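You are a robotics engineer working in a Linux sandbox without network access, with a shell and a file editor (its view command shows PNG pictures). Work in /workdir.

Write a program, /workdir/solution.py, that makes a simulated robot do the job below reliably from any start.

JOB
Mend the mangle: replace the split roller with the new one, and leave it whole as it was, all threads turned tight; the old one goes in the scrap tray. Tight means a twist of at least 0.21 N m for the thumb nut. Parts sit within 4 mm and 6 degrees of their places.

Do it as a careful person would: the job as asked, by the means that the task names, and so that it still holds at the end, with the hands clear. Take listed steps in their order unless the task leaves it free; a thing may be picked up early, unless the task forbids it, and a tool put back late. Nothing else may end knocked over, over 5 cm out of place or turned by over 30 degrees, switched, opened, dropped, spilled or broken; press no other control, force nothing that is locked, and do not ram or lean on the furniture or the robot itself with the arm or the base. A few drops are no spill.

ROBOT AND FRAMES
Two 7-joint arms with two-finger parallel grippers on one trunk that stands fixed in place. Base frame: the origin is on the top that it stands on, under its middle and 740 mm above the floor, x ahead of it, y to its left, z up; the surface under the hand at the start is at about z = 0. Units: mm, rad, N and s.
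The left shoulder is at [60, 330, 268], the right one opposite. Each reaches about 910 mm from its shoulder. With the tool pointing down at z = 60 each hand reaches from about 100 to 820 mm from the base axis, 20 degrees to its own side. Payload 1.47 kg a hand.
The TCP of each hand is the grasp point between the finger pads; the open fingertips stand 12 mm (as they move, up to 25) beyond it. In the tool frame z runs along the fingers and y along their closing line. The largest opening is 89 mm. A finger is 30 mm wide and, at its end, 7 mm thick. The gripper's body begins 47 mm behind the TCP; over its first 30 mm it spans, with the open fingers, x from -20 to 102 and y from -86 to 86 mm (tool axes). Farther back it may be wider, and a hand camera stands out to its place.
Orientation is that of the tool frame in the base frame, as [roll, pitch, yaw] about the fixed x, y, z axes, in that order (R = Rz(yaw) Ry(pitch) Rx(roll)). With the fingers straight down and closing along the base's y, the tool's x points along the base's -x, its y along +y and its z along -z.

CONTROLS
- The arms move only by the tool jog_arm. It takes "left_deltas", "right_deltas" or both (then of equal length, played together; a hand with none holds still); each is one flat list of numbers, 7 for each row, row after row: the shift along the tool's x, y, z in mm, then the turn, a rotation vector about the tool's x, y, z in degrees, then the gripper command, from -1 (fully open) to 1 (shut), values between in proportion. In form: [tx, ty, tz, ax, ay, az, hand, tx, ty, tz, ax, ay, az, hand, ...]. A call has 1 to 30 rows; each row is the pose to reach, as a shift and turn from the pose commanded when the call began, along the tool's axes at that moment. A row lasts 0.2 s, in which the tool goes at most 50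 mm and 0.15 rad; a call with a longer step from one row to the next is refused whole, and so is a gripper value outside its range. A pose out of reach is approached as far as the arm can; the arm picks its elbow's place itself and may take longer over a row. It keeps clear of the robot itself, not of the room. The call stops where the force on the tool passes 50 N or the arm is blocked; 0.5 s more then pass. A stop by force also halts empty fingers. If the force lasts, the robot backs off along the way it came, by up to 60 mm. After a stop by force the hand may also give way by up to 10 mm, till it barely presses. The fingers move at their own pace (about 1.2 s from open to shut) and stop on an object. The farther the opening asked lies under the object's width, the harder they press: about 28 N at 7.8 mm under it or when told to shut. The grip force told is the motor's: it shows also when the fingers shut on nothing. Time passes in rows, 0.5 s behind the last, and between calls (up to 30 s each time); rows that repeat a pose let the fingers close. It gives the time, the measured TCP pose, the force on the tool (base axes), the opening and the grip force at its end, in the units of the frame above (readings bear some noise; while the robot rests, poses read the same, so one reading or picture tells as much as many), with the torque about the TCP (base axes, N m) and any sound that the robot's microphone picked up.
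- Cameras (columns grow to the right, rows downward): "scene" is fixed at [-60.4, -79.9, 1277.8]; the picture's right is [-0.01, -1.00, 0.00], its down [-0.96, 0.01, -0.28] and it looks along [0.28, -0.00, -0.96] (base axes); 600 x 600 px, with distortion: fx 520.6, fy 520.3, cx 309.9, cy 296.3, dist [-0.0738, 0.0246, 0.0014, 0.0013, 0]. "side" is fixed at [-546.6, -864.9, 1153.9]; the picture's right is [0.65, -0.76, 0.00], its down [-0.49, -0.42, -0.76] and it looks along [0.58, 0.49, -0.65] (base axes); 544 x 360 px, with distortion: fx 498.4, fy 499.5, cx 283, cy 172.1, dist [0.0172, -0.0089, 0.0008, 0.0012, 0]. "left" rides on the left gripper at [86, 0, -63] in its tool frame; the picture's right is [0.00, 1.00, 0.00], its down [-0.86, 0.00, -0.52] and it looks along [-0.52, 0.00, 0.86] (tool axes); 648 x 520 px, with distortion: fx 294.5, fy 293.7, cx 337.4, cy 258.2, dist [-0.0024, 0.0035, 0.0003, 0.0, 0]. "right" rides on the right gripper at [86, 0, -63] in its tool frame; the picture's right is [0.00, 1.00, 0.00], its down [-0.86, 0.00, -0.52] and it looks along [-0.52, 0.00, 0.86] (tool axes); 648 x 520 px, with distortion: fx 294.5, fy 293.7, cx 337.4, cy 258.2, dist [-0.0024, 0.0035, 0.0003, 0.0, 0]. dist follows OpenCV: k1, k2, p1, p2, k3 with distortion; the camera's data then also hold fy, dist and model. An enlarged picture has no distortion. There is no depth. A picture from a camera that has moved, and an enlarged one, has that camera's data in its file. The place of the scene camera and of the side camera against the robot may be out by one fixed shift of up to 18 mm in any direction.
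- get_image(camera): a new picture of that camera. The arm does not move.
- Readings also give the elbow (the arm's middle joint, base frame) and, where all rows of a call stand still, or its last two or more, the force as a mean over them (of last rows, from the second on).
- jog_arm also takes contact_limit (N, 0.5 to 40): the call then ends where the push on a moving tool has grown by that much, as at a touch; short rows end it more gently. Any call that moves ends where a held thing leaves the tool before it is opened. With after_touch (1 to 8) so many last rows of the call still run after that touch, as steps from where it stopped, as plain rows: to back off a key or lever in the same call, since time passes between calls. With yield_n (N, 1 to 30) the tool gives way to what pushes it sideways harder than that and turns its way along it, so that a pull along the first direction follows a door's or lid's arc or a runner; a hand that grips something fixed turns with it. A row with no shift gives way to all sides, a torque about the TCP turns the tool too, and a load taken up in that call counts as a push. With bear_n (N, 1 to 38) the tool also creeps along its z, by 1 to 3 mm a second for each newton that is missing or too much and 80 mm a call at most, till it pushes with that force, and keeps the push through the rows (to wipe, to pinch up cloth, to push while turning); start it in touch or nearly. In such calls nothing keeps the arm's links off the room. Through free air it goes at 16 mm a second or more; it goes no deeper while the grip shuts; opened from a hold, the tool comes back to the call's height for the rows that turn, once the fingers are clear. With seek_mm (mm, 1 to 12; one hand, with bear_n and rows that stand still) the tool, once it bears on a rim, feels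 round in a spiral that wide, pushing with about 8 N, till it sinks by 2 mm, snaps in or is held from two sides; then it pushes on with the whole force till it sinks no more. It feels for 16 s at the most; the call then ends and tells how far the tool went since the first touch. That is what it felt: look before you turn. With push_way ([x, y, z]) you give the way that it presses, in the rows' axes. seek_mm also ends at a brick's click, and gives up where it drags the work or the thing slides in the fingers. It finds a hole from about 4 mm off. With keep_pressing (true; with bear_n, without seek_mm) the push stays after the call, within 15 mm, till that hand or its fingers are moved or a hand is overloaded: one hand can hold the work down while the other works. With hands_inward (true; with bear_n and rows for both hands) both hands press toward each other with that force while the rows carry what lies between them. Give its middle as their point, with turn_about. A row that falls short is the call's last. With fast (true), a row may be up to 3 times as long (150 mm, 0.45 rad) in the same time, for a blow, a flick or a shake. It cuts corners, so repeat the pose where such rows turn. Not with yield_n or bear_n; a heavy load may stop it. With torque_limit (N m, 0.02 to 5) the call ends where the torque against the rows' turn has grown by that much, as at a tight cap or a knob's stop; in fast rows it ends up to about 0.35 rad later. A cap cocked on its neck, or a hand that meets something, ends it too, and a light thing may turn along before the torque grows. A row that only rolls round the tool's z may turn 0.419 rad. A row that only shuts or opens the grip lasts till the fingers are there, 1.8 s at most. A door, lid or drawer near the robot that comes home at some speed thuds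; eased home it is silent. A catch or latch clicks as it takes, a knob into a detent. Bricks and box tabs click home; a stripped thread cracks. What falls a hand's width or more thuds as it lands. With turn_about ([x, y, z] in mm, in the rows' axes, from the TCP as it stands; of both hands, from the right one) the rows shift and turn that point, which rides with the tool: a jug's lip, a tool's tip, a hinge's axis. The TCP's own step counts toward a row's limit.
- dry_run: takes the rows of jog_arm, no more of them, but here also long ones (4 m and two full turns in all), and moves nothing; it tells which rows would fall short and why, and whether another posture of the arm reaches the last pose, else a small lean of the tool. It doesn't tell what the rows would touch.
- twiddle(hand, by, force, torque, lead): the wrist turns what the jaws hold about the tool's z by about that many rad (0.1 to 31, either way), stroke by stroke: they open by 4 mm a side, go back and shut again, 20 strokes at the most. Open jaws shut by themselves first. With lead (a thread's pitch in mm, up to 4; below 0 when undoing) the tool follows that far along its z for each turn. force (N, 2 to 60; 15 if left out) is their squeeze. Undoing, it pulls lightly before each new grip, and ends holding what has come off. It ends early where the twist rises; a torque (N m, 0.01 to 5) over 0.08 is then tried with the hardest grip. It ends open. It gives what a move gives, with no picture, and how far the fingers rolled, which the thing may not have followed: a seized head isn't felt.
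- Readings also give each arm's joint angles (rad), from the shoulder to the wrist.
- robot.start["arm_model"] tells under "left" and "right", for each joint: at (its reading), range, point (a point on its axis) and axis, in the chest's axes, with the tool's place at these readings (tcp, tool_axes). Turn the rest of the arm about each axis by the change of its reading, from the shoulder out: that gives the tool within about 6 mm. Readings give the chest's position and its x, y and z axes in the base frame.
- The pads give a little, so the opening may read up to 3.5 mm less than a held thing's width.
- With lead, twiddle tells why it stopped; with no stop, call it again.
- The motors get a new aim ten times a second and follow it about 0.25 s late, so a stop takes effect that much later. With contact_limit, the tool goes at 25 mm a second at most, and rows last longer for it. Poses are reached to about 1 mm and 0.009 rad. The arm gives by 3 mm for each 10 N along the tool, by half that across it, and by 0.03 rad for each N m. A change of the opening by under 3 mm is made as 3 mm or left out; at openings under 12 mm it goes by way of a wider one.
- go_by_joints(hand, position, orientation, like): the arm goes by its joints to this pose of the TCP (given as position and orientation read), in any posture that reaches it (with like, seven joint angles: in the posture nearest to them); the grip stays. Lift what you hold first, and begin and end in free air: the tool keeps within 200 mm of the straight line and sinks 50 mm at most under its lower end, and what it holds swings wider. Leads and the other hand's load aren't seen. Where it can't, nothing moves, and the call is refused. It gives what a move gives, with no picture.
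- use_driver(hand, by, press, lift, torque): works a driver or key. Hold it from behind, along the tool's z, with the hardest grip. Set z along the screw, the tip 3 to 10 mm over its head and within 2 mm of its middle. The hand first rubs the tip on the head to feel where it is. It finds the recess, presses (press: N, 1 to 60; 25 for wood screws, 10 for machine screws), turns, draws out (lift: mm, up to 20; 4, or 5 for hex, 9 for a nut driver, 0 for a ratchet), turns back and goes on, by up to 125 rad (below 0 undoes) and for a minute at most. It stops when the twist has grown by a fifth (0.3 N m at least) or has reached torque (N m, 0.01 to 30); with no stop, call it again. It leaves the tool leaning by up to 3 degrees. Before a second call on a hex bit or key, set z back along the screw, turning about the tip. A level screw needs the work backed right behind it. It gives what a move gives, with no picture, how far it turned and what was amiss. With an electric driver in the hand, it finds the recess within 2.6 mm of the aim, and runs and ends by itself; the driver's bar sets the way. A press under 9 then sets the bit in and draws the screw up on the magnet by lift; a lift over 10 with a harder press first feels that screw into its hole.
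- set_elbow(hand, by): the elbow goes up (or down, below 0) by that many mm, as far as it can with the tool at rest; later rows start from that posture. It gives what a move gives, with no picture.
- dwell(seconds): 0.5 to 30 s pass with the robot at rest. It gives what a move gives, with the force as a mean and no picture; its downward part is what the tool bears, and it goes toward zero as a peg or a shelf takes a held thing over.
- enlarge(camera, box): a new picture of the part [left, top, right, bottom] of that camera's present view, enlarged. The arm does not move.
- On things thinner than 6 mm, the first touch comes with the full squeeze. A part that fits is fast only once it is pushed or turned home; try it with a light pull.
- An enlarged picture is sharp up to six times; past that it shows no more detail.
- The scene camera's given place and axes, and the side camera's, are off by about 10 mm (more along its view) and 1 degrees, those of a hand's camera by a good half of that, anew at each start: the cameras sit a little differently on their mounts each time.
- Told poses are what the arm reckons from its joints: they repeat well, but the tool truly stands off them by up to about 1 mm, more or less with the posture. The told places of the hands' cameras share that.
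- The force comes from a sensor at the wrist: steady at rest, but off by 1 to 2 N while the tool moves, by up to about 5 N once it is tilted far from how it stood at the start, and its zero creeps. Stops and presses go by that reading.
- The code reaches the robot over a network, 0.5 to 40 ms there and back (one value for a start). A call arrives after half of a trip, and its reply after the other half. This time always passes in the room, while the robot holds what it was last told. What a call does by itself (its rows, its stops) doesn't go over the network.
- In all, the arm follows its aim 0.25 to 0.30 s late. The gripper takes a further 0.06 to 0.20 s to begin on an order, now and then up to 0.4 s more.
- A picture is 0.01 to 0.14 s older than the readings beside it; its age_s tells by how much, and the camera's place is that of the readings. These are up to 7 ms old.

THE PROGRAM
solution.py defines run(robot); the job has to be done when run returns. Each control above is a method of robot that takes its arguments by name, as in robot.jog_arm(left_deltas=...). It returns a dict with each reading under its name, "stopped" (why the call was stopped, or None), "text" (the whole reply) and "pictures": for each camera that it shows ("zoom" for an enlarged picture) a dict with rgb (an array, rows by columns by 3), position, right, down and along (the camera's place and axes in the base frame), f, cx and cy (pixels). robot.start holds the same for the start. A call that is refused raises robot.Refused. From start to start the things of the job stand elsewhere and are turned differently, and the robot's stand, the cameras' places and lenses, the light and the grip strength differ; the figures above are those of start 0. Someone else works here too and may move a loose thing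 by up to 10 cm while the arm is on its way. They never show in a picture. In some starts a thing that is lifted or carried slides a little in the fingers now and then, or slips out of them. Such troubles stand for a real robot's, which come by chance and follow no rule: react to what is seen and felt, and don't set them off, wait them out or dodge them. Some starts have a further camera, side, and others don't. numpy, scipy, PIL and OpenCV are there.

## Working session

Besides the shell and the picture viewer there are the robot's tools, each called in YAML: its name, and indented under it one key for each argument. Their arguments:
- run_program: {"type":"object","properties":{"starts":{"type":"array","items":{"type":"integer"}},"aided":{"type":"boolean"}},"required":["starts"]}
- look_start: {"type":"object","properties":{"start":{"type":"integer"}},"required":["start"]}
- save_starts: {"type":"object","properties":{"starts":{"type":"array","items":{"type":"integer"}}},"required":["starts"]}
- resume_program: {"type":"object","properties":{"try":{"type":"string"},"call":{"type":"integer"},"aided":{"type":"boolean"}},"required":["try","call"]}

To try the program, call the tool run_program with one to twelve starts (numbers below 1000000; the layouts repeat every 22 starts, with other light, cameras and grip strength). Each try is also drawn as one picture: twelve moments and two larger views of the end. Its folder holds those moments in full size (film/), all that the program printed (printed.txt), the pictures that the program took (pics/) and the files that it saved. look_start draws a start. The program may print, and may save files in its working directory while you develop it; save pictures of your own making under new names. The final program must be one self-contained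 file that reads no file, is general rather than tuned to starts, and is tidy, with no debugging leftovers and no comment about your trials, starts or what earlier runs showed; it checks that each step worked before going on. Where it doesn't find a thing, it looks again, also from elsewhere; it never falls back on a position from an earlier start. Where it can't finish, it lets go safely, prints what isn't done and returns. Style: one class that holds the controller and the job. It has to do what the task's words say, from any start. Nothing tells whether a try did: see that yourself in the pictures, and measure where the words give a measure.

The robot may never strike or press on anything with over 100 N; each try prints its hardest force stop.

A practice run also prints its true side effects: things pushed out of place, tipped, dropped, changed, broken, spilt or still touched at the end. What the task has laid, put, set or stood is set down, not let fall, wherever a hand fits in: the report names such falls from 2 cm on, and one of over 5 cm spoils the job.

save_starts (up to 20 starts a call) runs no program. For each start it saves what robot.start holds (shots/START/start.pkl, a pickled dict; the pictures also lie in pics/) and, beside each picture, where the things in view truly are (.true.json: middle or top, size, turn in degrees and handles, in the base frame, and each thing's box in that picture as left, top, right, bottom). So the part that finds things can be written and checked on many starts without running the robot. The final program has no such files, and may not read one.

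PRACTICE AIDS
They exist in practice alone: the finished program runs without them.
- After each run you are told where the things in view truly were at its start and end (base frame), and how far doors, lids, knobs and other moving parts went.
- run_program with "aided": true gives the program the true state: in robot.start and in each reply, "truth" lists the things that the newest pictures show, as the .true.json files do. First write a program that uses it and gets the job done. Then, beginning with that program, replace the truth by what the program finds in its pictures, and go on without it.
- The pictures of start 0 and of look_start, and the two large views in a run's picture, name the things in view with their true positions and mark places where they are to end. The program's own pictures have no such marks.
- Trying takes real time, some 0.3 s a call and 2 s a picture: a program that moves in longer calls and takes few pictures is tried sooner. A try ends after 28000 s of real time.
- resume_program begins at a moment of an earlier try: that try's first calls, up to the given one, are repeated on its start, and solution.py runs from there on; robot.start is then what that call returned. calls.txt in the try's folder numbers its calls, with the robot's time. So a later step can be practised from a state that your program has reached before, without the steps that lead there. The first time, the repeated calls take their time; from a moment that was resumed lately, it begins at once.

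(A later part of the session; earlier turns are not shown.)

```bash
cd /workdir && cat src/20_things.py src/50_grips.py
```

```text
def frame_shape():
    """The mangle's frame with the crank roller: x runs along the rollers, the origin lies on the table."""
    solids = [box((-140, 140), (-70, 70), (0, 12), "blue", ease=2.5), rod(22, (-99.7, 99.7), None, axis=0, at=(0, 85)),
              solid([(x, y, z) for x in (-112, 112) for y, z in ((-42, 39), (42, 39), (0, 56))], None)]
    for end in (1, -1):
        faces = (112 * end, 128 * end)
        solids.append(rod(2.95, (202, 234), None, at=(120 * end, 20 * end), sides=16))
        solids.append(solid([(x, y, z) for x in faces for y, z in ((-60, 12), (60, 12), (-42, 79), (42, 79))], "blue"))
        for side in (1, -1):
            cheek = [(x, side * y, z) for x in faces for y in (7, 33.5) for z in (110, 199)]
            top = [(x, side * y, 202) for x in (112.4 * end, 127.6 * end) for y in (8.8, 30)]
            haunch = [(x, side * y, z) for x in faces for y, z in ((7, 79), (42, 79), (33.5, 110), (7, 110))]
            solids += [solid(cheek + top, "blue"), solid(haunch, "blue")]
    return shape(solids, 4)


def spring_shape():
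    stations = [0, 11, 28, 45, 62, 80, 104, 128]
    solids = [box((-11, 11), (-7.5, 7.5), (7.4, 22.5), ease=0.5)]
    for end, (inner, outer) in itertools.product((1, -1), zip(stations[1:], stations[2:])):
        thickness = 3 * (1 + (outer <= 80) + (outer <= 45))
        solids.append(solid([(end * x, y, 12.5 * max(0, 1 - (x / 104) ** 2) + z)
                             for x in (inner, outer) for y in (-5.9, 5.9) for z in (0, thickness)]))
    return shape(solids, 2.5)


def roller_shape(colour):
    return shape([rod(22, (-99.7, 99.7), colour, axis=0), rod(15.8, (-109.5, 109.5), None, axis=0),
                  rod(6.1, (-136, 136), None, axis=0, sides=16)], 4)


def tray_walls(inner, outer, heights, corner=0):
    half = outer - corner
    return [*(box((-100 - half, 100 + half), (inner * side, outer * side), heights, None) for side in (1, -1)),
            *(box(((100 + inner) * end, (100 + outer) * end), (-half, half), heights, None) for end in (1, -1))]


def tray_shape():
    """Only the tray's floor and rim show edges; its walls hide what is behind them."""
    form = shape([box((-151, 151), (-51, 51), (0, 5), "pale"), *tray_walls(53, 54, (25.5, 26), 6)], 5)
    form.solids += tray_walls(53, 54, (0, 25.5))
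    return form


def finger_shape(opening):
    """What the fingers hide from the hand's camera, in the tool's frame."""
    half, tip = opening / 2, fingertip(opening)
    joints = ((16.5, -0.7, 8.5, -30, 1), (17, -0.7, 15, -62, -20), (20, -4, 30, -85, -48))
    fingers = [box((-x, x), (side * (half + inner), side * (half + outer)), (tip + back, tip + front))
               for x, inner, outer, back, front in joints for side in (1, -1)]
    return Record(solids=[*fingers, box((-20, 20), (-50, 50), (-60, -46))])


def fingertip(opening):
    """How far the fingertips stand beyond the TCP."""
    return math.sqrt(55 ** 2 - (opening / 2 - 9) ** 2) - 30


def kind_of(form, levels, repeat=math.pi, extra=(), tumbles=(), **facts):
    """A kind of thing. It is looked for in slices at the levels, and looks the same after a turn by repeat.
    The boxes round its bodies, and the extra ones, are what the arms keep clear of. Its rests are the poses in
    which it can lie on the table: upright, and after each of the tumbles (degrees about its x and y)."""
    boxes = np.array([(body.corners.min(0), body.corners.max(0)) for body in (*form.solids, *extra)])
    rests = [resting(form, turn(*np.radians(tumble))) for tumble in ((0, 0), *tumbles)]
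    return Record(form=form, levels=levels, repeat=repeat, boxes=boxes, rests=rests, outposts=outposts_of(form),
                  middle=(form.corners.min(0) + form.corners.max(0)) / 2, brass=form.solids[0].colour == "brass", **facts)


# A part is gripped at its width, at the height pinch over its origin, which then lies depth beyond the TCP. The
# camera's side of the hand points to one of its headings. It enters the mangle with its origin at the height entry.
# Rough holds lie up to twice the offset beside its middle, and close along its y after each of the turns in closings.
FRAME = kind_of(frame_shape(), (6, 150, 210), extra=[box((-205, 205), (-20, 20), (15, 105))])
NUT = kind_of(shape([rod(14.9, (5, 17), "brass"), rod(8.2, (0, 5), "brass")], 2, bores=[(0, 0, 17, 2.7)]), (11,), repeat=0,
              tumbles=((90, 0), (180, 0)), width=30, weight=0.6, pinch=11, depth=17, headings=(0,), along=0, entry=234, play=0.5,
              closings=((0, 0), (90, 0)), offset=5)
BAR = kind_of(shape([box((-104, 104), (-18, 18), (0, 16), "wood", ease=1.75),
                     *(box((101.1 * end, 139 * end), (-33, 33), (0, 16), "wood") for end in (1, -1))],
                    3, bores=[(120, 20, 16, 3.55), (-120, -20, 16, 3.55)]), (8,),
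              width=36, weight=1.6, pinch=8, depth=19, headings=(0, math.pi), along=32, entry=234, play=0.6,
              closings=((0, 0),), offset=30)
SPRING = kind_of(spring_shape(), (2, 8, 14), tumbles=((90, 0), (180, 0)),
                 width=15, weight=1.35, pinch=15, depth=16, headings=(0, math.pi), along=0, entry=202, play=1.2,
                 closings=((0, 0), (90, 0)), offset=28)
BLOCK = kind_of(shape([box((-9.1, 9.1), (-5.8, 5.8), (0, 43.8), "brass", ease=0.5),
                       box((-14.4, -9.1), (-14.9, 14.9), (20, 44), "brass", ease=0.5),
                       box((9.1, 14.6), (-14.9, 14.9), (20, 52), "brass", ease=0.5)], 1.5), (10, 35), repeat=2 * math.pi,
                tumbles=((90, 0), (-90, 0), (0, 90), (0, -90), (0, -161.2)), width=29, weight=1.3, pinch=38, depth=18,
                headings=(math.pi / 2, -math.pi / 2), along=0, entry=202, play=1.2,
                closings=((0, 0), (90, 0), (0, 0, 90)), offset=8)
ROLLER = kind_of(roller_shape("pale"), (0,),
                 width=44, weight=6.0, pinch=0, depth=12, headings=(0, math.pi), along=0, entry=208, play=2.2,
                 closings=((0, 0),), offset=18)
TRAY = kind_of(tray_shape(), (3,), extra=tray_walls(50.5, 56.5, (0, 30)))
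REST = kind_of(shape([box((-130, 130), (-30, 30), (0, 8), "wood"),
                      *(box((114 * end, 126 * end), (-20, 20), (8, 37), "wood") for end in (1, -1))], 5), (6,))
LEAFLET = kind_of(shape([solid([(x, y + thick, z) for x in (-211, 211) for y, z in ((-97, 0), (56, 261)) for thick in (0, 2)],
                               "pale")], 8), (25, 130, 240), repeat=2 * math.pi)
LEAFLET.boxes = np.array([((-215, 0.59 * z - 102, 0), (215, 102, z + 45)) for z in range(0, 265, 45)])

STACK = (("first thumb nut", NUT, upright(120, 20, 218, 0)),
         ("second thumb nut", NUT, upright(-120, -20, 218, math.pi)),
         ("top bar", BAR, shift(z=202)),
         ("leaf spring", SPRING, shift(z=178)),
         ("first bearing block", BLOCK, shift(120, 0, 134)),
         ("second bearing block", BLOCK, upright(-120, 0, 134, math.pi)))
ROLLER_SEAT = shift(z=128.6)
TRAY_SEAT = shift(z=26)
BLOCK_LEAN = shift(z=20) @ turn(y=-2 * DEG) @ shift(z=-20)  # swings a block's foot outward, past the roller's collar
SPRING_FLIP = shift(z=3) @ turn(x=math.pi)  # the spring upside down in its slots
SEAT_SPREAD = (1.5, 1.5, 0.7, 0.004, 0.004, 0.015)
THREAD_TURNS, THREAD_PITCH = 6.0, 1.0
TIGHT_TWIST, WANTED_TWIST = 0.21, 0.28


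# ---------------------------------------------------------------------------------------------- grips

def grips_of(kind, tilted):
    """Tool poses in a part's own frame with what each costs: the plain ones, or also those that lean along the part."""
    pitches = np.array([0, 12, -12, 24, -24, 36, 48]) * DEG if tilted else (0,)
    offsets = (0, -18, -36, 18) if tilted and kind is ROLLER else (0,)
    return [(hanging(0, 0, kind.pinch, yaw) @ shift(x=kind.along + offset) @ turn(y=pitch) @ shift(z=-kind.depth - 10 * abs(pitch)),
             6 * abs(pitch) + abs(offset) / 9) for yaw, pitch, offset in itertools.product(kind.headings, pitches, offsets)]


def room_under(kind, tool):
    balls = hand_balls(kind.width)
    return (moved(tool, balls[:, :3])[:, 2] - balls[:, 3]).min()


def is_workable(kind, tool, room):
    """Whether a hand points down enough to work on the table, with its closing line level and some room under it."""
    return tool[2, 2] < -0.55 and abs(tool[2, 1]) < 0.1 and room_under(kind, tool) > room


def best_rest(kind, grip, room=-3.5):
    """The most upright way in which a part can be set down with a grip. A spring that is held upside down is set
    on an edge, from which it tips onto its side."""
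    rest = min(kind.rests, key=lambda rest: tilt(rest) + 10 * (not is_workable(kind, rest @ grip, room)))
    edge = resting(kind.form, turn(x=128 * DEG))
    return edge if kind is SPRING and tilt(rest) > 2.5 and room_under(kind, edge @ grip) > 0 else rest


def is_toppled(kind, pose):
    return len(kind.rests) > 1 and tilt(pose) > 0.5


def righting_grips(kind, pose):
    """Tool poses in the frame of a toppled part. Those cost least with which it can be set down most upright.
    The spring can't be: from its side it is taken by the clip's top and bottom, and goes into the mangle from a level hand."""
    if kind is SPRING and tilt(pose) > 2.5:
        return [(upright(0, 0, 13.5 - fingertip(kind.width), yaw), 0) for yaw in kind.headings]
    if kind is SPRING:
        lying = shift(z=kind.pinch) @ turn(x=-math.pi / 2)
        return [(lying @ hanging(0, 0, 0, yaw) @ turn(y=pitch) @ shift(z=-19.5 - 14 * abs(pitch)), 6 * abs(pitch))
                for pitch, yaw in itertools.product(np.radians([0, 15, -15, 30]), kind.headings)]
    grips = []
    for yaw, pitch in itertools.product(np.arange(4) * 90 * DEG, np.arange(5, 360, 10) * DEG):
        centred = hanging(0, 0, kind.pinch - 3 * (kind is BLOCK), yaw) @ turn(y=pitch)
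        for offset, depth in itertools.product((0, 5, 11), (20, 22.5)) if (pose @ centred)[2, 0] > -0.1 else ():
            grip = centred @ shift(x=offset, z=-depth)
            if is_workable(kind, pose @ grip, 1.5):
                grips.append((grip, 15 * tilt(best_rest(kind, grip, -1)) + offset / 10 + (depth - 20) / 2))
    return sorted(grips, key=lambda entry: entry[1])


def same_poses(kind, pose, tilted):
    """The poses that a round part may as well be said to have, with what it costs to take it so."""
    if kind is NUT:
        return [(pose @ turn(z=angle), 0) for angle in np.arange(12) * 30 * DEG]
    if kind is ROLLER and tilted:
        return [(pose @ turn(x=angle), 6 * abs(angle)) for angle in np.arange(-4, 5) * 8 * DEG]
    return [(pose, 0)]


def proper_holds(kind, pose, tilted):
    """Ways to grip a part: the tool's pose for each, and as its grip that pose in the frame of the held part. With a
    direct one the part may go straight to its place."""
    if is_toppled(kind, pose):
        grips, poses = [] if tilted else righting_grips(kind, pose), [(pose, 0)]
    else:
        grips, poses = grips_of(kind, tilted), same_poses(kind, pose, tilted)
    direct = not is_toppled(kind, pose) or kind is SPRING and tilt(pose) < 2.5
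    return [Record(tool=same @ grip, grip=grip, cost=cost + extra, width=kind.width, opening=kind.width + 12, direct=direct, rough=False)
            for grip, cost in grips for same, extra in poses]


def rough_holds(kind, pose, spare):
    """Holds that do to fetch a part out of a tight place: across any pair of its faces, off its middle, with the
    fingertips alone, or askew so that the fingers turn the part as they close."""
    holds, centre = [], shift(*kind.middle)
    leans = [turn(*way * 0.3) for way in np.r_[np.eye(3), -np.eye(3)]] if kind is BLOCK else []
    leans += [turn(x=0.2), turn(x=-0.2)] * (kind is BAR or kind is SPRING)
    poses = same_poses(kind, pose, True) + [(pose @ centre @ lean @ inverse(centre), 5) for lean in leans]
    facings = [turn(*np.radians(closing)) @ turn(y=pitch) @ turn(z=yaw)
               for closing, pitch, yaw in itertools.product(kind.closings, np.arange(24) * 15 * DEG, (0, math.pi))]
    for (same, extra), facing in itertools.product(poses, facings):
        lean = math.pi - tilt(same @ facing)
        if lean > 0.8 or is_long(kind) and abs(facing[0, 2]) > 0.3:
            continue
        points = moved(inverse(same @ centre @ facing) @ pose, kind.form.points)
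        for offset in np.arange(-2, 3) * kind.offset:
            across, deep = points[np.abs(points[:, 0] - offset) < 15, 1:].T
            for tip, cost in (((deep.min() + deep.max()) / 2 + 3, 4), (deep.max() - 3, 0)):
                tip = min(tip, deep.min() + 30)
                low, high = across[deep < tip].min(initial=99), across[deep < tip].max(initial=-99)
                width = 2 * round((high - low) / 2)
                if 5 < width < 65:
                    grip = centre @ facing @ shift(offset, (low + high) / 2, tip - fingertip(width))
                    holds.append(Record(tool=same @ grip, grip=grip, cost=cost + extra + 8 * lean + 3 * abs(offset) / kind.offset,
                                        width=width, opening=width + spare, direct=kind is ROLLER, rough=True))
    return holds


def aligned(kind, pose, like):
    """A round part's pose, spun about its own axis to be most like another."""
    if kind is NUT:
        return pose @ turn(z=heading(inverse(pose) @ like))
    return pose


def is_near(kind, a, b, distance, angle):
    apart = gap(a, aligned(kind, b, a))
    return apart[0] < distance and apart[1] < angle


def same_seats(kind, seat):
    """The poses that are as good as a part's seat."""
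    return [seat @ turn(z=angle) for angle in np.arange(0, 6.2, kind.repeat or 30 * DEG)]


def backed(tool, by):
    """A tool pose drawn back as steeply as the fingers slide along what lies between them."""
    way = UP - tool[2, 1] * tool[:3, 1] - tool[2, 1] ** 2 * tool[:3, 2]
    return shift(*way * by / np.linalg.norm(way)) @ tool


def is_long(kind):
    return bool(kind.boxes[:, 1, 0].max() > 100)


def hover_height(kind):
    """The height of a part's origin at which it passes clear over the studs."""
    return 254 - kind.boxes[:, 0, 2].min()


def thread_height(turns):
    """How far a nut stands over its seat after so many turns of undoing."""
    return np.clip(turns, 0, THREAD_TURNS) * THREAD_PITCH


def viewpoint(target, yaw, height, slant):
    """The hanging tool pose at a height from which the hand's camera sees a point, slant times as far ahead as below."""
    return hanging(target[0], target[1], height, yaw) @ shift(x=slant * (height + 63 - target[2]) - 86)


def travel_time(start, goal):
    distance, angle = gap(start, goal)
    return max(distance / 220, angle / 0.7)


def path_time(path, laden):
    """The seconds that a path takes. With a load they count the more, the higher it is carried."""
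    return sum(0.2 + 0.6 * laden * (pose[2, 3] / 280) ** 2 for pose in path)


def crowding(room, wanted):
    """Cost of a narrow place; endless where there is no room."""
    return np.where(room > 0, 4 * np.maximum(1 - room / wanted, 0) ** 2, np.inf)
```

```bash
cd /workdir && cat dev/lg.sh dev/slip.py dev/log.py; W=190 dev/lg.sh 033_start147 425 505
```

```text
#!/bin/bash
# lg.sh TRY FROM TO [grep -v pattern]
awk -v a=$2 -v b=$3 '/^[0-9]+ /{n=$1} n>=a && n<=b' $(ls $1/log.txt /workdir/runs/$1*/log.txt 2>/dev/null) | grep -v "truth\|dry_\|get_ \|fit fitted${4:+\|$4}" | sed -E 's/jog_ //; s/\[[-0-9., ]*\] (.*)->/\1->/; s/contact_limit/cl/; s/torque_limit/tl/; s/, /,/g; s/ +/ /g' | cut -c1-${W:-170}
NOW.most, NOW.longest = 5, 2400
class Slipper:
    def __init__(s, robot):
        s.r, s.start, s.Refused = robot, robot.start, robot.Refused
        s.rng = np.random.default_rng(int(robot.start["pictures"]["left"]["rgb"].sum())); s.n = 0
    def __getattr__(s, name): return getattr(s.r, name)
    def jog_arm(s, **kw):
        hand = "left" if "left_deltas" in kw else "right"; part = NOW.mender.load(hand); rows = np.array(kw[hand + "_deltas"]).reshape(-1, 7)
        if part and not part.seated and np.abs(rows[:, :3]).max() > 5 and "contact_limit" not in kw and NOW.tries < 2:
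            hit = np.flatnonzero(s.rng.random(len(rows)) < 0.022)
            if len(hit):
                k = hit[0]; rows = rows[:min(30, k + 4)].copy(); rows[max(0, k - 1):, 6] = 1 - (part.kind.width + 8) / 44.5
                r = s.r.jog_arm(**{hand + "_deltas": rows.ravel().tolist()})
                r = s.r.jog_arm(**{hand + "_deltas": [0, 0, 0, 0, 0, 0, 1]})
                print("FORCED SLIP", part.name, r[hand + "_position"], r[hand + "_width"])
                if r[hand + "_width"] < part.kind.width - 6: r["stopped"] = "the held thing left the tool"
                return r
        return s.r.jog_arm(**kw)
_run = run
def run(robot): _run(Slipper(robot))
import pickle, sys, time, traceback, warnings
warnings.simplefilter("ignore")
np.set_printoptions(precision=2, suppress=True, linewidth=250)
LOG = open("log.txt", "w", buffering=1)
FITS, REPLIES, STATES, NOW = [], [], {}, Record(n=0, pic=0, cpu=time.process_time(), total=0.0, mender=None, tries=0, said="", done=0, most=5, longest=1400)
KINDS = dict(FRAME=FRAME, NUT=NUT, BAR=BAR, SPRING=SPRING, BLOCK=BLOCK, ROLLER=ROLLER, TRAY=TRAY, REST=REST, LEAFLET=LEAFLET)
CAM = shift(86.25, 0, -63.2) @ turn(z=math.pi / 2) @ turn(x=-31.12 * DEG)
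_print = print
def print(*a):
    if not str(a[0]).startswith("Done") and a[0] != NOW.said: _print(f"[{NOW.n}]", str(a[0]).replace("Trying again: the ", "").replace(" out of the fingers", ""), *a[1:])
    NOW.said, NOW.done = a[0], NOW.done + str(a[0]).startswith("Done")
    _print("#####", *a, file=LOG)
    if str(a[0]).startswith("Trying"):
        NOW.tries += 1
        if NOW.tries > NOW.most: raise KeyError("too many tries")
    if str(a[0]).startswith("Done"): NOW.tries = 0
def note(*a): _print("     ", *a, file=LOG)
def callers(n=3):
    return ">".join([f.name for f in traceback.extract_stack()[:-2] if f.name not in ("jog", "drive", "<module>", "run", "mend", "call", "<genexpr>", "wrapped_", "found_")][-n:])
def brief(pose):
    e = Rotation.from_matrix(pose[:3, :3]).as_euler("xyz", degrees=True)
    return "(%.1f %.1f %.1f | %.1f %.1f %.1f)" % (*pose[:3, 3], *e)
def state_of(m):
    d = {k: v for k, v in m.__dict__.items() if k in ("openings", "mounts", "doubt", "shunned", "waiting", "arms", "aims")}
    d["bare"] = np.packbits(m.bare)
    d["things"] = [{k: v for k, v in t.__dict__.items() if k not in ("kind", "form")} for t in m.things]
    return pickle.dumps(d)
class Logged:
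    def __init__(self, robot):
        self.r, self.start, self.Refused = robot, robot.start, robot.Refused
        REPLIES.append({k: v for k, v in robot.start.items() if k != "pictures"})
        for p in robot.start.get("pictures", {}).values(): p["call"] = NOW.n
    def __getattr__(self, name):
        def call(**kw):
            cpu = time.process_time() - NOW.cpu; NOW.total += cpu
            hand = kw.get("hand") or kw.get("camera") or ("left" if "left_deltas" in kw else "right")
            if NOW.mender is not None and (name == "get_image" or "contact_limit" in kw or True): STATES[NOW.n] = state_of(NOW.mender)
            NOW.n += 1
            if NOW.mender is not None and NOW.mender.reply.get("t", 0) - self.start.get("t", 0) > NOW.longest: raise KeyError("too long")
            try: r = getattr(self.r, name)(**kw)
            except self.Refused as e:
                note("REFUSED", name, e); raise
            REPLIES.append({**{k: v for k, v in r.items() if k not in ("pictures",)}, "name": name, "kw": kw})
            for p in r.get("pictures", {}).values(): p["call"] = NOW.n
            rows = np.array(kw.get(hand + "_deltas", [])).reshape(-1, 7)
            extra = {k: v for k, v in kw.items() if "limit" in k or k in ("bear_n", "seek_mm", "yield_n")}
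            if name == "dry_run": s = f"{len(rows)} rows " + ("SHORT " + r["text"][:300].replace("\n", "|") if "fall short" in r["text"] else "ok")
            elif name == "get_image":
                s = ""
            else:
                o = np.degrees(r[hand + "_orientation"])
                s = (f"{len(rows)}r {rows[-1, :6].round(1).tolist()} " if len(rows) else "") + f"{extra or ''} -> {r[hand + '_position']} ({o[0] % 360 - 180:.1f} {o[1]:.1f} {o[2]:.1f}) F{r.get(hand + '_mean force', r[hand + '_force'])} T{r[hand + '_ft_torque']} w{r[hand + '_width']} {str(r['stopped'] or '').replace('stopped in row ', 'STOP ')[:(7 if 'as much as was asked' in str(r['stopped']) else 400)]}"
                odd = [l for l in r.get("text", "").split("\n") if ("out of reach" in l or not l.startswith(("t:", "left", "right", "chest", "stops so", "head pan"))) and l.strip() and not r["stopped"] and name != "get_image"]
                if odd: s += " TEXT " + "|".join(odd)[:400]
            _print(f"{NOW.n} t{r.get('t', 0):.0f}" + (f" cpu{cpu:.1f}" if cpu > 0.5 else ""), hand[0].upper(), name[:4], callers(2), s, file=LOG)
            if name == "get_image" and "truth" in r: note("truth", [(t["name"][-6:], t.get("centre", t.get("top")), t.get("yaw")) for t in r["truth"] if t["name"][-5:] not in ("scrap",) and "crank" not in t["name"]])
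            NOW.cpu = time.process_time()
            return r
        return call
_view_of, _fit_pose = view_of, fit_pose
def view_of(picture):
    view = _view_of(picture); view.call = picture.get("call"); view.picture = {k: v for k, v in picture.items() if k != "rgb"}
    return view
def fit_pose(views, form, pose, spread, pivot=None, others=(), sweep=True):
    fit = _fit_pose(views, form, pose, spread, pivot, others, sweep)
    name = next((k for k, kind in KINDS.items() if kind.form.solids[0].radius == form.solids[0].radius), "?")
    six = six_of(inverse(pose) @ fit.pose)
    if callers(1) != "fitted": note("fit", callers(1), name, [v.call for v in views], brief(fit.pose), "moved", six[:3], six[3:] / DEG, "share %.2f n %d" % (fit.share, fit.count))
    edges = [visible_edges(v, form, fit.pose, others) for v in views]
    FITS.append(dict(n=NOW.n, name=name, who=callers(1), guess=pose, pose=fit.pose, share=fit.share, count=fit.count, spread=spread, pivot=pivot,
                     views=[(v.call, v.hand, v.pose, e.pixels.astype(np.float32), e.outline) for v, e in zip(views, edges)]))
    return fit
_mm = Mender.measure_mangle
def wrapped_(self, view):
    seen = _mm(self, view)
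    six = six_of(inverse(CAM) @ self.mounts[view.hand])
    note("mangle", brief(self.frame.pose), "seen", seen, "mount", six[:3], six[3:] / DEG)
    return seen
Mender.measure_mangle = wrapped_
_find = Mender.find
def found_(self, thing, views, radius=None):
    first, before = len(FITS), thing.pose
    ok = _find(self, thing, views, radius)
    note("find", thing.name, ok, radius, [v.call for v in views][-3:], brief(thing.pose) if ok else "", "was", None if before is None else brief(before), "shares", sorted({round(float(f["share"]), 2) for f in FITS[first:]})[::-1][:3])
    return ok
Mender.find = found_
def restore(m, blob):
    d = pickle.loads(blob)
    m.bare = np.unpackbits(d.pop("bare"))[:m.bare.size].reshape(m.bare.shape) > 0
    for t, s in zip(m.things, d.pop("things")): t.__dict__.update(s)
    m.__dict__.update(d)
def body(m): m.mend()
def run(robot):
    try:
        NOW.mender = Mender(Logged(robot))
        body(NOW.mender)
    except Exception:
        note(traceback.format_exc()); print("ABORT", traceback.format_exc().splitlines()[-1])
    finally:
        print("steps %d/14 cpu %.0f" % (NOW.done, NOW.total))
        pickle.dump(dict(fits=FITS, replies=REPLIES, states=STATES), open("record.pkl", "wb"))
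 fit measure_load NUT [425] (131.7 8.8 253.4 | -0.0 0.1 -70.3) moved [ 1.89 0.6 -0.78] [0.07 0.03 0. ] share 0.43 n 65
 fit measure_load NUT [425] (130.0 12.0 248.9 | -0.1 0.8 -70.3) moved [-1.77 0.05 -5.27] [-0.04 0.68 0. ] share 0.95 n 61
 fit measure_load NUT [425] (130.0 12.1 248.9 | -0.1 0.8 -70.3) moved [-1.8 0.04 -5.29] [-0.04 0.69 0. ] share 0.95 n 61
 fit measure_mangle FRAME [425] (189.1 -95.4 0.2 | 0.2 -0.2 109.4) moved [ 0.21 0.65 -0.22] [ 0.12 -0.11 -0.07] share 0.91 n 278
 mangle (189.7 -95.4 0.4 | 0.1 -0.1 109.5) seen True mount [ 0.24 2.92 -0.42] [ 0.14 0.14 -0.08]
426 t746 R feel_in>move 1r -> [132.4,10.0,288.2] (0.2 -0.4 -70.3) F[0.3,-0.1,-1.0] T[-0.01,0.05,-0.01] w29.7 
427 t747 R feel_in>move 2r -> [131.8,9.4,270.8] (0.2 -0.4 -70.2) F[0.2,0.1,-0.7] T[-0.02,0.03,-0.01] w29.7 
428 t749 R feel_in>lower 10r {'cl': 4} -> [132.4,9.4,262.6] (0.2 -0.4 -70.3) F[0.3,0.4,0.3] T[-0.01,0.03,-0.01] w29.0 STOP 7 
429 t754 R refit>feel_in 1r {'bear_n': 6,'seek_mm': 3} -> [130.0,9.0,246.6] (0.2 -0.9 -70.4) F[0.28,-0.43,3.45] T[-0.04,0.0,-0.01] w29.0 STOP 1 (right hand): it sank and bears again,or is he
432 t756 R screw_on>stroke 3r {'tl': 0.1} -> [129.8,9.2,246.5] (0.6 -0.6 -111.7) F[-0.2,0.3,0.1] T[-0.04,0.03,-0.01] w29.0 
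433 t764 R screw_on>stroke 30r {'tl': 0.1} -> [129.9,9.2,245.9] (0.3 -0.5 -112.0) F[-1.1,-0.3,3.7] T[0.03,0.01,0.01] w29.0 
434 t772 R screw_on>stroke 30r {'tl': 0.1} -> [129.7,9.3,245.5] (0.7 -0.3 -111.9) F[-0.4,0.7,3.8] T[0.04,0.11,0.01] w29.0 
435 t781 R screw_on>stroke 30r {'tl': 0.1} -> [129.5,9.5,244.3] (0.6 -0.7 -111.8) F[-0.2,0.7,1.0] T[0.02,0.04,-0.02] w29.0 
436 t789 R screw_on>stroke 30r {'tl': 0.1} -> [129.9,9.7,244.1] (0.3 -0.3 -111.7) F[-2.0,0.6,3.5] T[0.1,0.03,0.02] w29.0 
437 t798 R screw_on>stroke 30r {'tl': 0.1} -> [129.4,9.5,243.9] (0.2 -0.4 -111.7) F[-2.1,-0.2,5.6] T[0.08,0.2,0.07] w29.0 
438 t808 R screw_on>stroke 30r {'tl': 0.1} -> [129.5,9.3,243.9] (0.0 -0.3 -110.8) F[1.0,1.1,2.1] T[0.09,0.06,-0.05] w29.0 STOP 30 (right hand): the torque grew by the amount asked; the comma
439 t810 R screw_on>tighten 4r -> [129.3,9.8,243.8] (-0.2 -0.2 -48.1) F[0.4,0.0,0.2] T[-0.02,0.05,-0.01] w39.6 
440 t811 R tighten>grip 1r -> [129.5,10.0,244.0] (-0.1 -0.3 -48.4) F[0.74,0.61,0.44] T[0.0,0.01,-0.02] w29.7 
441 t812 R screw_on>tighten 1r -> [129.3,10.0,244.0] (0.1 -0.2 -51.2) F[2.0,3.3,0.2] T[0.03,0.04,-0.01] w29.7 
442 t813 R screw_on>tighten 1r -> [129.3,10.0,244.0] (0.2 -0.2 -54.1) F[2.5,3.4,0.2] T[0.08,0.04,0.0] w29.7 
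443 t813 R screw_on>tighten 1r -> [129.4,10.1,244.0] (0.0 -0.1 -57.0) F[2.4,3.4,0.0] T[0.03,-0.02,0.0] w29.7 
444 t814 R screw_on>tighten 1r -> [129.4,10.1,243.9] (0.2 0.0 -60.0) F[2.6,3.3,-0.2] T[0.02,0.02,-0.01] w29.7 
445 t815 R screw_on>tighten 1r -> [129.4,10.1,243.9] (0.2 -0.1 -62.9) F[2.6,3.0,0.2] T[0.06,0.05,-0.01] w29.7 
446 t816 R screw_on>tighten 1r -> [129.7,10.0,244.0] (-0.1 -0.1 -65.5) F[1.5,2.9,0.1] T[0.07,0.02,-0.01] w29.7 
447 t816 R screw_on>tighten 1r -> [129.5,10.1,244.0] (0.1 0.0 -68.4) F[2.2,2.8,0.2] T[0.06,0.05,-0.01] w29.7 
448 t817 R screw_on>tighten 1r -> [129.4,10.2,244.1] (-0.1 -0.2 -71.3) F[2.5,3.0,0.2] T[0.06,0.02,-0.01] w29.7 
449 t818 R screw_on>tighten 1r -> [129.5,10.0,244.1] (-0.0 -0.1 -74.1) F[2.3,2.6,-0.1] T[0.02,0.04,-0.01] w29.7 
450 t819 R screw_on>tighten 1r -> [129.4,10.1,244.1] (0.4 -0.4 -77.0) F[2.9,2.8,0.3] T[0.07,0.06,-0.02] w29.7 
451 t820 R screw_on>tighten 1r -> [129.3,10.1,244.1] (0.4 -0.3 -80.0) F[2.4,3.4,0.1] T[0.03,0.0,-0.01] w29.7 
452 t820 R screw_on>tighten 1r -> [129.3,10.1,244.0] (0.4 -0.3 -82.7) F[2.5,3.3,0.3] T[0.07,0.05,0.0] w29.7 
453 t821 R screw_on>tighten 1r -> [129.4,10.1,244.1] (0.2 -0.3 -85.7) F[1.3,4.7,-0.2] T[0.07,0.05,0.01] w29.0 
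454 t822 R screw_on>tighten 1r -> [129.4,10.1,244.1] (0.0 -0.3 -88.5) F[2.3,3.0,0.2] T[0.09,0.05,-0.01] w29.0 
455 t823 R screw_on>tighten 1r -> [129.4,10.2,244.1] (0.1 -0.1 -91.2) F[2.1,2.7,0.0] T[0.08,0.03,-0.01] w29.0 
456 t823 R screw_on>tighten 1r -> [129.5,10.0,244.1] (0.2 0.2 -94.0) F[1.5,4.1,-0.1] T[0.06,0.02,-0.01] w29.0 
457 t824 R screw_on>tighten 1r -> [129.4,10.1,244.1] (0.0 -0.2 -97.3) F[2.3,3.5,0.2] T[0.07,0.05,-0.01] w29.0 
458 t825 R screw_on>tighten 1r -> [129.3,10.2,244.1] (0.0 0.0 -100.0) F[2.0,3.7,0.0] T[0.07,0.01,-0.01] w29.0 
459 t826 R screw_on>tighten 1r -> [129.6,9.9,244.2] (-0.0 0.1 -102.5) F[0.6,4.1,0.0] T[0.08,0.02,-0.01] w29.0 
460 t826 R screw_on>tighten 1r -> [129.4,10.0,244.2] (0.3 -0.2 -105.4) F[2.6,3.5,-0.1] T[0.13,0.03,-0.02] w29.0 
461 t827 R screw_on>tighten 1r -> [129.3,10.0,244.1] (0.3 -0.1 -108.3) F[2.8,3.5,0.0] T[0.04,0.05,-0.01] w29.0 
462 t828 R screw_on>tighten 1r -> [129.3,10.0,243.9] (0.3 -0.2 -111.5) F[0.3,0.3,0.0] T[0.03,0.04,-0.01] w29.0 
463 t832 R screw_on>stroke 10r {'tl': 0.1} -> [129.4,9.8,244.0] (0.0 -0.4 -111.6) F[0.2,0.1,0.5] T[0.04,0.05,-0.02] w29.7 
464 t839 R screw_on>stroke 25r {'tl': 0.1} -> [129.5,10.1,243.9] (-0.0 0.2 -112.0) F[0.6,3.7,1.1] T[0.1,0.04,-0.01] w29.0 
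465 t846 R screw_on>stroke 25r {'tl': 0.1} -> [129.8,10.6,243.9] (0.2 -0.1 -111.9) F[1.6,4.5,0.1] T[0.06,0.06,0.0] w30.0 
466 t853 R screw_on>stroke 25r {'tl': 0.1} -> [129.5,10.2,243.9] (0.1 0.2 -111.7) F[1.3,4.9,0.0] T[0.11,0.05,-0.01] w29.0 
467 t860 R screw_on>stroke 25r {'tl': 0.1} -> [129.8,10.4,243.9] (0.2 0.2 -111.8) F[1.2,4.1,0.0] T[0.1,0.09,0.0] w30.0 
468 t867 R screw_on>stroke 25r {'tl': 0.1} -> [129.5,10.3,243.9] (0.3 0.0 -111.8) F[0.6,4.4,-0.2] T[0.2,0.07,0.0] w29.7 
469 t875 R screw_on>stroke 25r {'tl': 0.1} -> [129.9,10.6,244.0] (-0.1 -0.1 -111.9) F[0.3,3.8,1.5] T[0.14,0.01,0.01] w29.7 
470 t882 R screw_on>stroke 25r {'tl': 0.1} -> [129.6,10.4,243.9] (0.1 0.0 -111.7) F[1.6,2.7,0.2] T[0.11,0.03,-0.01] w29.7 
471 t889 R screw_on>stroke 25r {'tl': 0.1} -> [129.4,10.2,243.9] (0.0 -0.2 -112.1) F[1.4,2.7,0.2] T[0.18,0.02,-0.01] w29.0 
472 t896 R screw_on>stroke 25r {'tl': 0.1} -> [129.8,10.6,243.9] (0.4 -0.2 -111.6) F[0.6,4.3,-0.1] T[0.16,0.06,0.0] w30.0 
473 t903 R screw_on>stroke 25r {'tl': 0.1} -> [129.7,10.3,243.9] (-0.0 0.0 -111.6) F[0.7,4.4,0.1] T[0.13,0.08,0.0] w29.0 
474 t910 R screw_on>stroke 25r {'tl': 0.1} -> [129.7,10.5,244.0] (0.4 -0.1 -111.9) F[1.9,3.1,0.0] T[0.12,0.04,-0.01] w30.0 
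475 t917 R screw_on>stroke 25r {'tl': 0.1} -> [129.4,10.2,243.9] (0.3 -0.1 -112.0) F[1.2,5.3,-0.1] T[0.17,0.1,0.01] w29.7 
476 t924 R screw_on>stroke 25r {'tl': 0.1} -> [129.9,10.6,244.0] (0.1 -0.1 -111.6) F[0.5,4.6,-0.3] T[0.14,0.04,-0.01] w29.7 
477 t932 R screw_on>stroke 25r {'tl': 0.1} -> [129.8,10.5,244.0] (0.3 -0.2 -112.1) F[1.4,1.9,2.2] T[0.13,0.07,0.01] w29.7 
478 t939 R screw_on>stroke 25r {'tl': 0.1} -> [129.8,10.8,244.2] (0.2 0.1 -111.6) F[2.2,6.2,0.6] T[0.14,0.06,0.0] w29.0 
##### Trying again: the first thumb nut turns without coming tight.
479 t941 R let_go>grip 1r -> [130.0,10.8,244.1] (0.1 0.1 -111.6) F[0.35,-0.26,0.26] T[0.06,0.07,0.0] w42.2 
480 t943 R let_go>move 3r -> [128.5,10.4,322.6] (0.3 -0.4 -111.6) F[0.7,-0.5,-0.2] T[0.06,0.1,-0.01] w42.2 
481 t944 R back_off>grip 1r -> [128.6,10.3,322.6] (0.3 -0.4 -111.6) F[0.59,-0.49,-0.25] T[0.06,0.09,-0.01] w42.2 
483 t945 R bring>back_off 3r -> [128.4,10.1,398.5] (0.4 -0.3 -111.6) F[0.6,-0.4,-0.3] T[0.05,0.09,0.0] w42.2 
485 t952 R approach>go 30r -> [125.9,9.4,375.9] (0.2 8.8 111.9) F[0.5,-0.1,-0.4] T[-0.01,0.1,-0.02] w42.2 
486 t956 R approach>go 13r -> [125.2,9.0,322.9] (0.2 12.2 -160.3) F[0.8,-0.7,-0.6] T[0.06,0.1,0.02] w42.2 
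 fit measure_mangle FRAME [487] (190.3 -96.6 0.4 | 0.1 0.0 109.3) moved [-1.3 -0.13 0.03] [-0.02 0.09 -0.21] share 0.80 n 554
 mangle (189.8 -95.6 0.4 | 0.1 -0.1 109.5) seen True mount [ 0.29 2.87 -0.45] [ 0.13 0.14 -0.07]
489 t957 R take>move 2r -> [127.5,9.1,285.0] (0.0 11.7 -160.5) F[1.1,-0.7,-0.4] T[0.07,0.13,0.02] w42.2 
490 t959 R take>move 8r {'cl': 5} -> [127.7,9.7,247.5] (0.1 11.8 -160.4) F[0.7,-0.6,-0.6] T[0.05,0.08,0.01] w42.2 
491 t960 R take>grip 1r -> [127.7,9.7,247.5] (0.1 11.8 -160.4) F[0.68,-0.52,-0.37] T[0.03,0.07,0.01] w30.0 
494 t968 R unscrew>stroke 28r -> [126.5,8.7,248.5] (8.6 7.4 -109.4) F[-1.2,-3.3,0.7] T[0.04,0.41,-0.02] w29.0 
495 t975 R unscrew>stroke 30r -> [126.5,8.4,248.4] (8.4 7.9 -110.7) F[-0.6,-2.3,0.4] T[0.02,0.42,-0.03] w29.0 
496 t983 R unscrew>stroke 30r -> [126.5,8.5,248.4] (8.5 7.2 -110.3) F[-2.1,-5.4,1.1] T[0.05,0.45,-0.02] w29.0 
497 t991 R unscrew>stroke 30r -> [126.4,8.5,248.5] (8.6 7.6 -110.4) F[-0.9,-4.0,2.3] T[0.06,0.4,-0.02] w29.0 
498 t999 R unscrew>stroke 30r -> [126.5,8.8,248.8] (8.6 7.3 -109.8) F[-1.3,-3.2,0.1] T[0.04,0.48,-0.03] w29.0 
499 t1007 R unscrew>stroke 30r -> [126.6,8.7,249.4] (8.6 7.4 -110.3) F[-1.1,-3.8,1.2] T[0.04,0.42,-0.01] w29.0 
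500 t1015 R unscrew>stroke 30r -> [126.2,8.5,250.4] (8.4 7.7 -110.6) F[-0.5,-3.4,0.6] T[0.03,0.41,-0.02] w29.0 
501 t1023 R unscrew>stroke 30r -> [122.2,11.5,260.4] (8.8 8.3 -109.7) F[-9.5,-0.8,14.1] T[-0.04,0.38,-0.03] w0.0 
502 t1032 R unscrew>stroke 30r -> [124.3,11.9,261.1] (-4.0 11.2 -176.9) F[0.9,-1.2,0.7] T[0.03,0.15,0.03] w0.0 STOP 28 (right hand): the held thing left the tool; the commanded pose is now t
##### Trying again: the right arm was stopped: stopped in row 28 (right hand): the held thing left the tool; the commanded pose is now the measured one.
503 t1033 R let_go>grip 1r -> [124.1,12.4,260.8] (-4.1 11.3 -176.9) F[0.86,-0.64,0.1] T[0.07,0.13,0.04] w41.6 
504 t1034 R let_go>move 3r -> [124.9,6.4,340.6] (-4.2 11.2 -176.9) F[0.7,-0.5,-0.2] T[0.03,0.09,0.02] w41.6 
```

```bash
cd /workdir && ls runs | tail -14; ls runs/033_start147*; grep -n "truth" runs/033_start147*/log.txt | awk -F: '{print $1}' | tail -8; awk '/^[0-9]+ /{n=$1} n>=415 && n<=520' runs/033_start147*/log.txt | grep "truth\|get_\|#####\|TEXT" | cut -c1-420; W=200 dev/lg.sh 033_start147 400 425
```

```text
031_start129
032_start126
033_start136
033_start137
033_start138
033_start139
033_start140
033_start141
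033_start142
033_start143
033_start144
033_start145
033_start146
033_start147
calls.txt
film
film.png
log.txt
pics
printed.txt
record.pkl
solution.py
651
720
744
763
808
831
851
896
416 t0 R get_ approach>look 
      truth [(' frame', [190.0, -96.0, 117.0], -71.0), ('roller', [191.0, -96.0, 129.0], 109.0), (' block', [150.0, 17.0, 160.0], 110.0), (' block', [230.0, -210.0, 160.0], -71.0), ('spring', [189.0, -96.0, 190.0], 109.0), ('op bar', [190.0, -96.0, 210.0], -71.0), ('mb nut', [267.0, 39.0, 9.0], 72.0), ('mb nut', [250.0, -202.0, 227.0], 123.0), ('roller', [318.0, 364.0, 26.0], 19.0), ('shorts', [86.0, 89.0, -163.0], 9
420 t0 R get_ take>look 
      truth [(' frame', [190.0, -96.0, 117.0], -71.0), ('roller', [191.0, -96.0, 129.0], 109.0), (' block', [150.0, 17.0, 160.0], 110.0), (' block', [230.0, -210.0, 160.0], -71.0), ('spring', [189.0, -96.0, 190.0], 109.0), ('op bar', [190.0, -96.0, 210.0], -71.0), ('mb nut', [267.0, 39.0, 9.0], 72.0), ('mb nut', [250.0, -202.0, 227.0], 123.0), ('roller', [318.0, 364.0, 26.0], 19.0), ('shorts', [86.0, 89.0, -163.0], 9
425 t0 R get_ carry>look 
      truth [(' frame', [190.0, -96.0, 117.0], -71.0), ('roller', [191.0, -96.0, 129.0], 109.0), (' block', [150.0, 17.0, 160.0], 110.0), (' block', [230.0, -210.0, 160.0], -71.0), ('spring', [189.0, -96.0, 190.0], 109.0), ('op bar', [190.0, -96.0, 210.0], -71.0), ('mb nut', [130.0, 12.0, 262.0], 60.0), ('mb nut', [250.0, -202.0, 227.0], 123.0), ('roller', [318.0, 364.0, 26.0], 19.0)]
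##### Trying again: the first thumb nut turns without coming tight.
487 t0 R get_ approach>look 
      truth [(' frame', [190.0, -96.0, 117.0], -71.0), ('roller', [191.0, -97.0, 129.0], 109.0), (' block', [150.0, 17.0, 160.0], 110.0), (' block', [230.0, -210.0, 160.0], -71.0), ('spring', [189.0, -96.0, 189.0], 109.0), ('op bar', [190.0, -96.0, 210.0], -71.0), ('mb nut', [130.0, 9.0, 227.0], -38.0), ('mb nut', [250.0, -202.0, 227.0], 123.0), ('roller', [318.0, 364.0, 26.0], 19.0)]
##### Trying again: the right arm was stopped: stopped in row 28 (right hand): the held thing left the tool; the commanded pose is now the measured one.
507 t0 R get_ approach>look 
      truth [(' frame', [190.0, -96.0, 117.0], -71.0), ('roller', [191.0, -96.0, 129.0], 109.0), (' block', [150.0, 17.0, 160.0], 110.0), (' block', [230.0, -210.0, 160.0], -71.0), ('spring', [190.0, -96.0, 189.0], 109.0), ('op bar', [190.0, -96.0, 210.0], -71.0), ('mb nut', [131.0, 10.0, 227.0], -100.0), ('mb nut', [250.0, -202.0, 227.0], 123.0), ('roller', [318.0, 364.0, 26.0], 19.0)]
400 t721 R screw_on>tighten 1r -> [249.8,-201.2,245.3] (0.0 0.4 -116.1) F[1.1,0.6,-2.0] T[-0.06,0.04,0.1] w30.0 
401 t722 R screw_on>tighten 1r -> [249.9,-201.1,245.3] (-0.1 0.4 -119.0) F[1.2,0.7,-2.8] T[0.0,0.04,0.16] w29.7 
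402 t722 R screw_on>tighten 1r -> [249.8,-201.3,245.2] (-0.1 0.3 -121.6) F[0.3,-0.9,-2.7] T[-0.03,0.01,0.13] w29.7 
403 t723 R screw_on>tighten 1r -> [249.9,-201.2,245.3] (-0.1 0.4 -124.6) F[1.9,1.8,-3.4] T[0.06,0.29,-0.03] w29.0 
404 t724 R screw_on>tighten 1r -> [249.9,-201.3,245.3] (-0.1 0.4 -127.0) F[0.0,0.0,-2.7] T[-0.05,0.04,0.25] w29.0 
405 t724 R screw_on>tighten 1r -> [250.1,-201.1,245.3] (-0.2 0.4 -129.8) F[1.1,0.3,-3.0] T[-0.07,0.0,0.33] w28.7 
406 t725 R screw_on>tighten 1r -> [250.1,-201.1,245.4] (-0.2 0.4 -132.8) F[1.1,-0.2,-3.0] T[0.02,0.09,0.33] w28.7 
407 t727 R let_go>grip 1r -> [250.2,-201.3,245.8] (-0.2 0.4 -133.3) F[0.25,-0.02,-1.41] T[-0.02,0.03,-0.02] w41.9 
408 t728 R let_go>move 3r -> [250.0,-201.0,326.2] (-0.2 0.5 -133.4) F[0.2,0.3,-0.2] T[-0.07,0.04,-0.02] w41.9 
 fit measure_mangle FRAME [409] (189.2 -95.2 0.8 | 0.2 -0.1 109.4) moved [0.4 0.52 0.4 ] [ 0.11 -0.08 -0.09] share 0.92 n 607
 mangle (189.8 -95.4 0.4 | 0.1 -0.1 109.5) seen True mount [ 0.24 2.91 -0.44] [ 0.14 0.14 -0.07]
 fit sits NUT [409] (249.4 -201.8 218.6 | -0.1 0.1 -70.5) moved [0.05 0.43 0.28] [0.02 0. 0.01] share 0.95 n 84
 fit sits NUT [409] (249.3 -201.9 219.0 | 0.4 0.1 -70.4) moved [0.14 0.33 0.72] [0.46 0.04 0.06] share 0.94 n 84
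##### Done: put back the second thumb nut.
412 t730 R go>change_posture 2r -> [250.0,-201.4,370.3] (-0.2 0.4 -133.3) F[0.2,0.2,-0.1] T[-0.05,0.02,-0.01] w41.9 
413 t732 R go_b go>change_posture -> [268.5,36.3,369.8] (0.1 0.1 -58.4) F[0.4,0.1,-0.1] T[-0.03,0.05,0.0] w41.9 
415 t735 R approach>go 8r -> [267.6,36.6,108.5] (-0.2 -0.1 -58.4) F[0.3,0.4,0.3] T[-0.07,0.05,-0.02] w41.9 
 find first thumb nut True 150 [416] (268.7 37.2 0.0 | 0.0 0.0 2.9) was (268.2 37.2 0.0 | 0.0 0.0 1.6) shares [0.89,0.87]
418 t737 R take>move 2r -> [269.4,37.9,64.8] (-0.2 -0.1 -58.5) F[0.1,0.1,-0.1] T[-0.03,0.01,-0.02] w41.9 
419 t739 R take>move 8r {'cl': 5} -> [268.9,37.6,28.3] (-0.2 -0.1 -58.5) F[0.1,0.1,0.2] T[-0.02,0.02,-0.02] w41.9 
 fit has_stayed NUT [420] (268.5 37.8 -3.5 | -0.2 -0.0 2.9) moved [-0.24 0.59 -3.52] [-0.24 -0.04 -0. ] share 0.98 n 84
421 t741 R take>grip 1r -> [268.9,37.6,28.5] (-0.2 -0.1 -58.5) F[-0.04,-0.14,0.4] T[-0.03,0.05,-0.02] w29.7 
422 t742 R rise>move 3r -> [268.0,37.6,88.1] (-0.2 0.0 -58.5) F[0.1,0.0,-0.9] T[-0.01,0.02,-0.01] w29.7 
424 t745 R carry>go 10r -> [130.6,10.3,282.2] (-0.1 0.1 -70.3) F[0.3,0.1,-0.6] T[-0.03,0.05,-0.02] w29.7 
 fit measure_load NUT [425] (131.7 8.8 253.4 | -0.0 0.1 -70.3) moved [ 1.89 0.6 -0.78] [0.07 0.03 0. ] share 0.43 n 65
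 fit measure_load NUT [425] (130.0 12.0 248.9 | -0.1 0.8 -70.3) moved [-1.77 0.05 -5.27] [-0.04 0.68 0. ] share 0.95 n 61
 fit measure_load NUT [425] (130.0 12.1 248.9 | -0.1 0.8 -70.3) moved [-1.8 0.04 -5.29] [-0.04 0.69 0. ] share 0.95 n 61
 fit measure_mangle FRAME [425] (189.1 -95.4 0.2 | 0.2 -0.2 109.4) moved [ 0.21 0.65 -0.22] [ 0.12 -0.11 -0.07] share 0.91 n 278
 mangle (189.7 -95.4 0.4 | 0.1 -0.1 109.5) seen True mount [ 0.24 2.92 -0.42] [ 0.14 0.14 -0.08]
```

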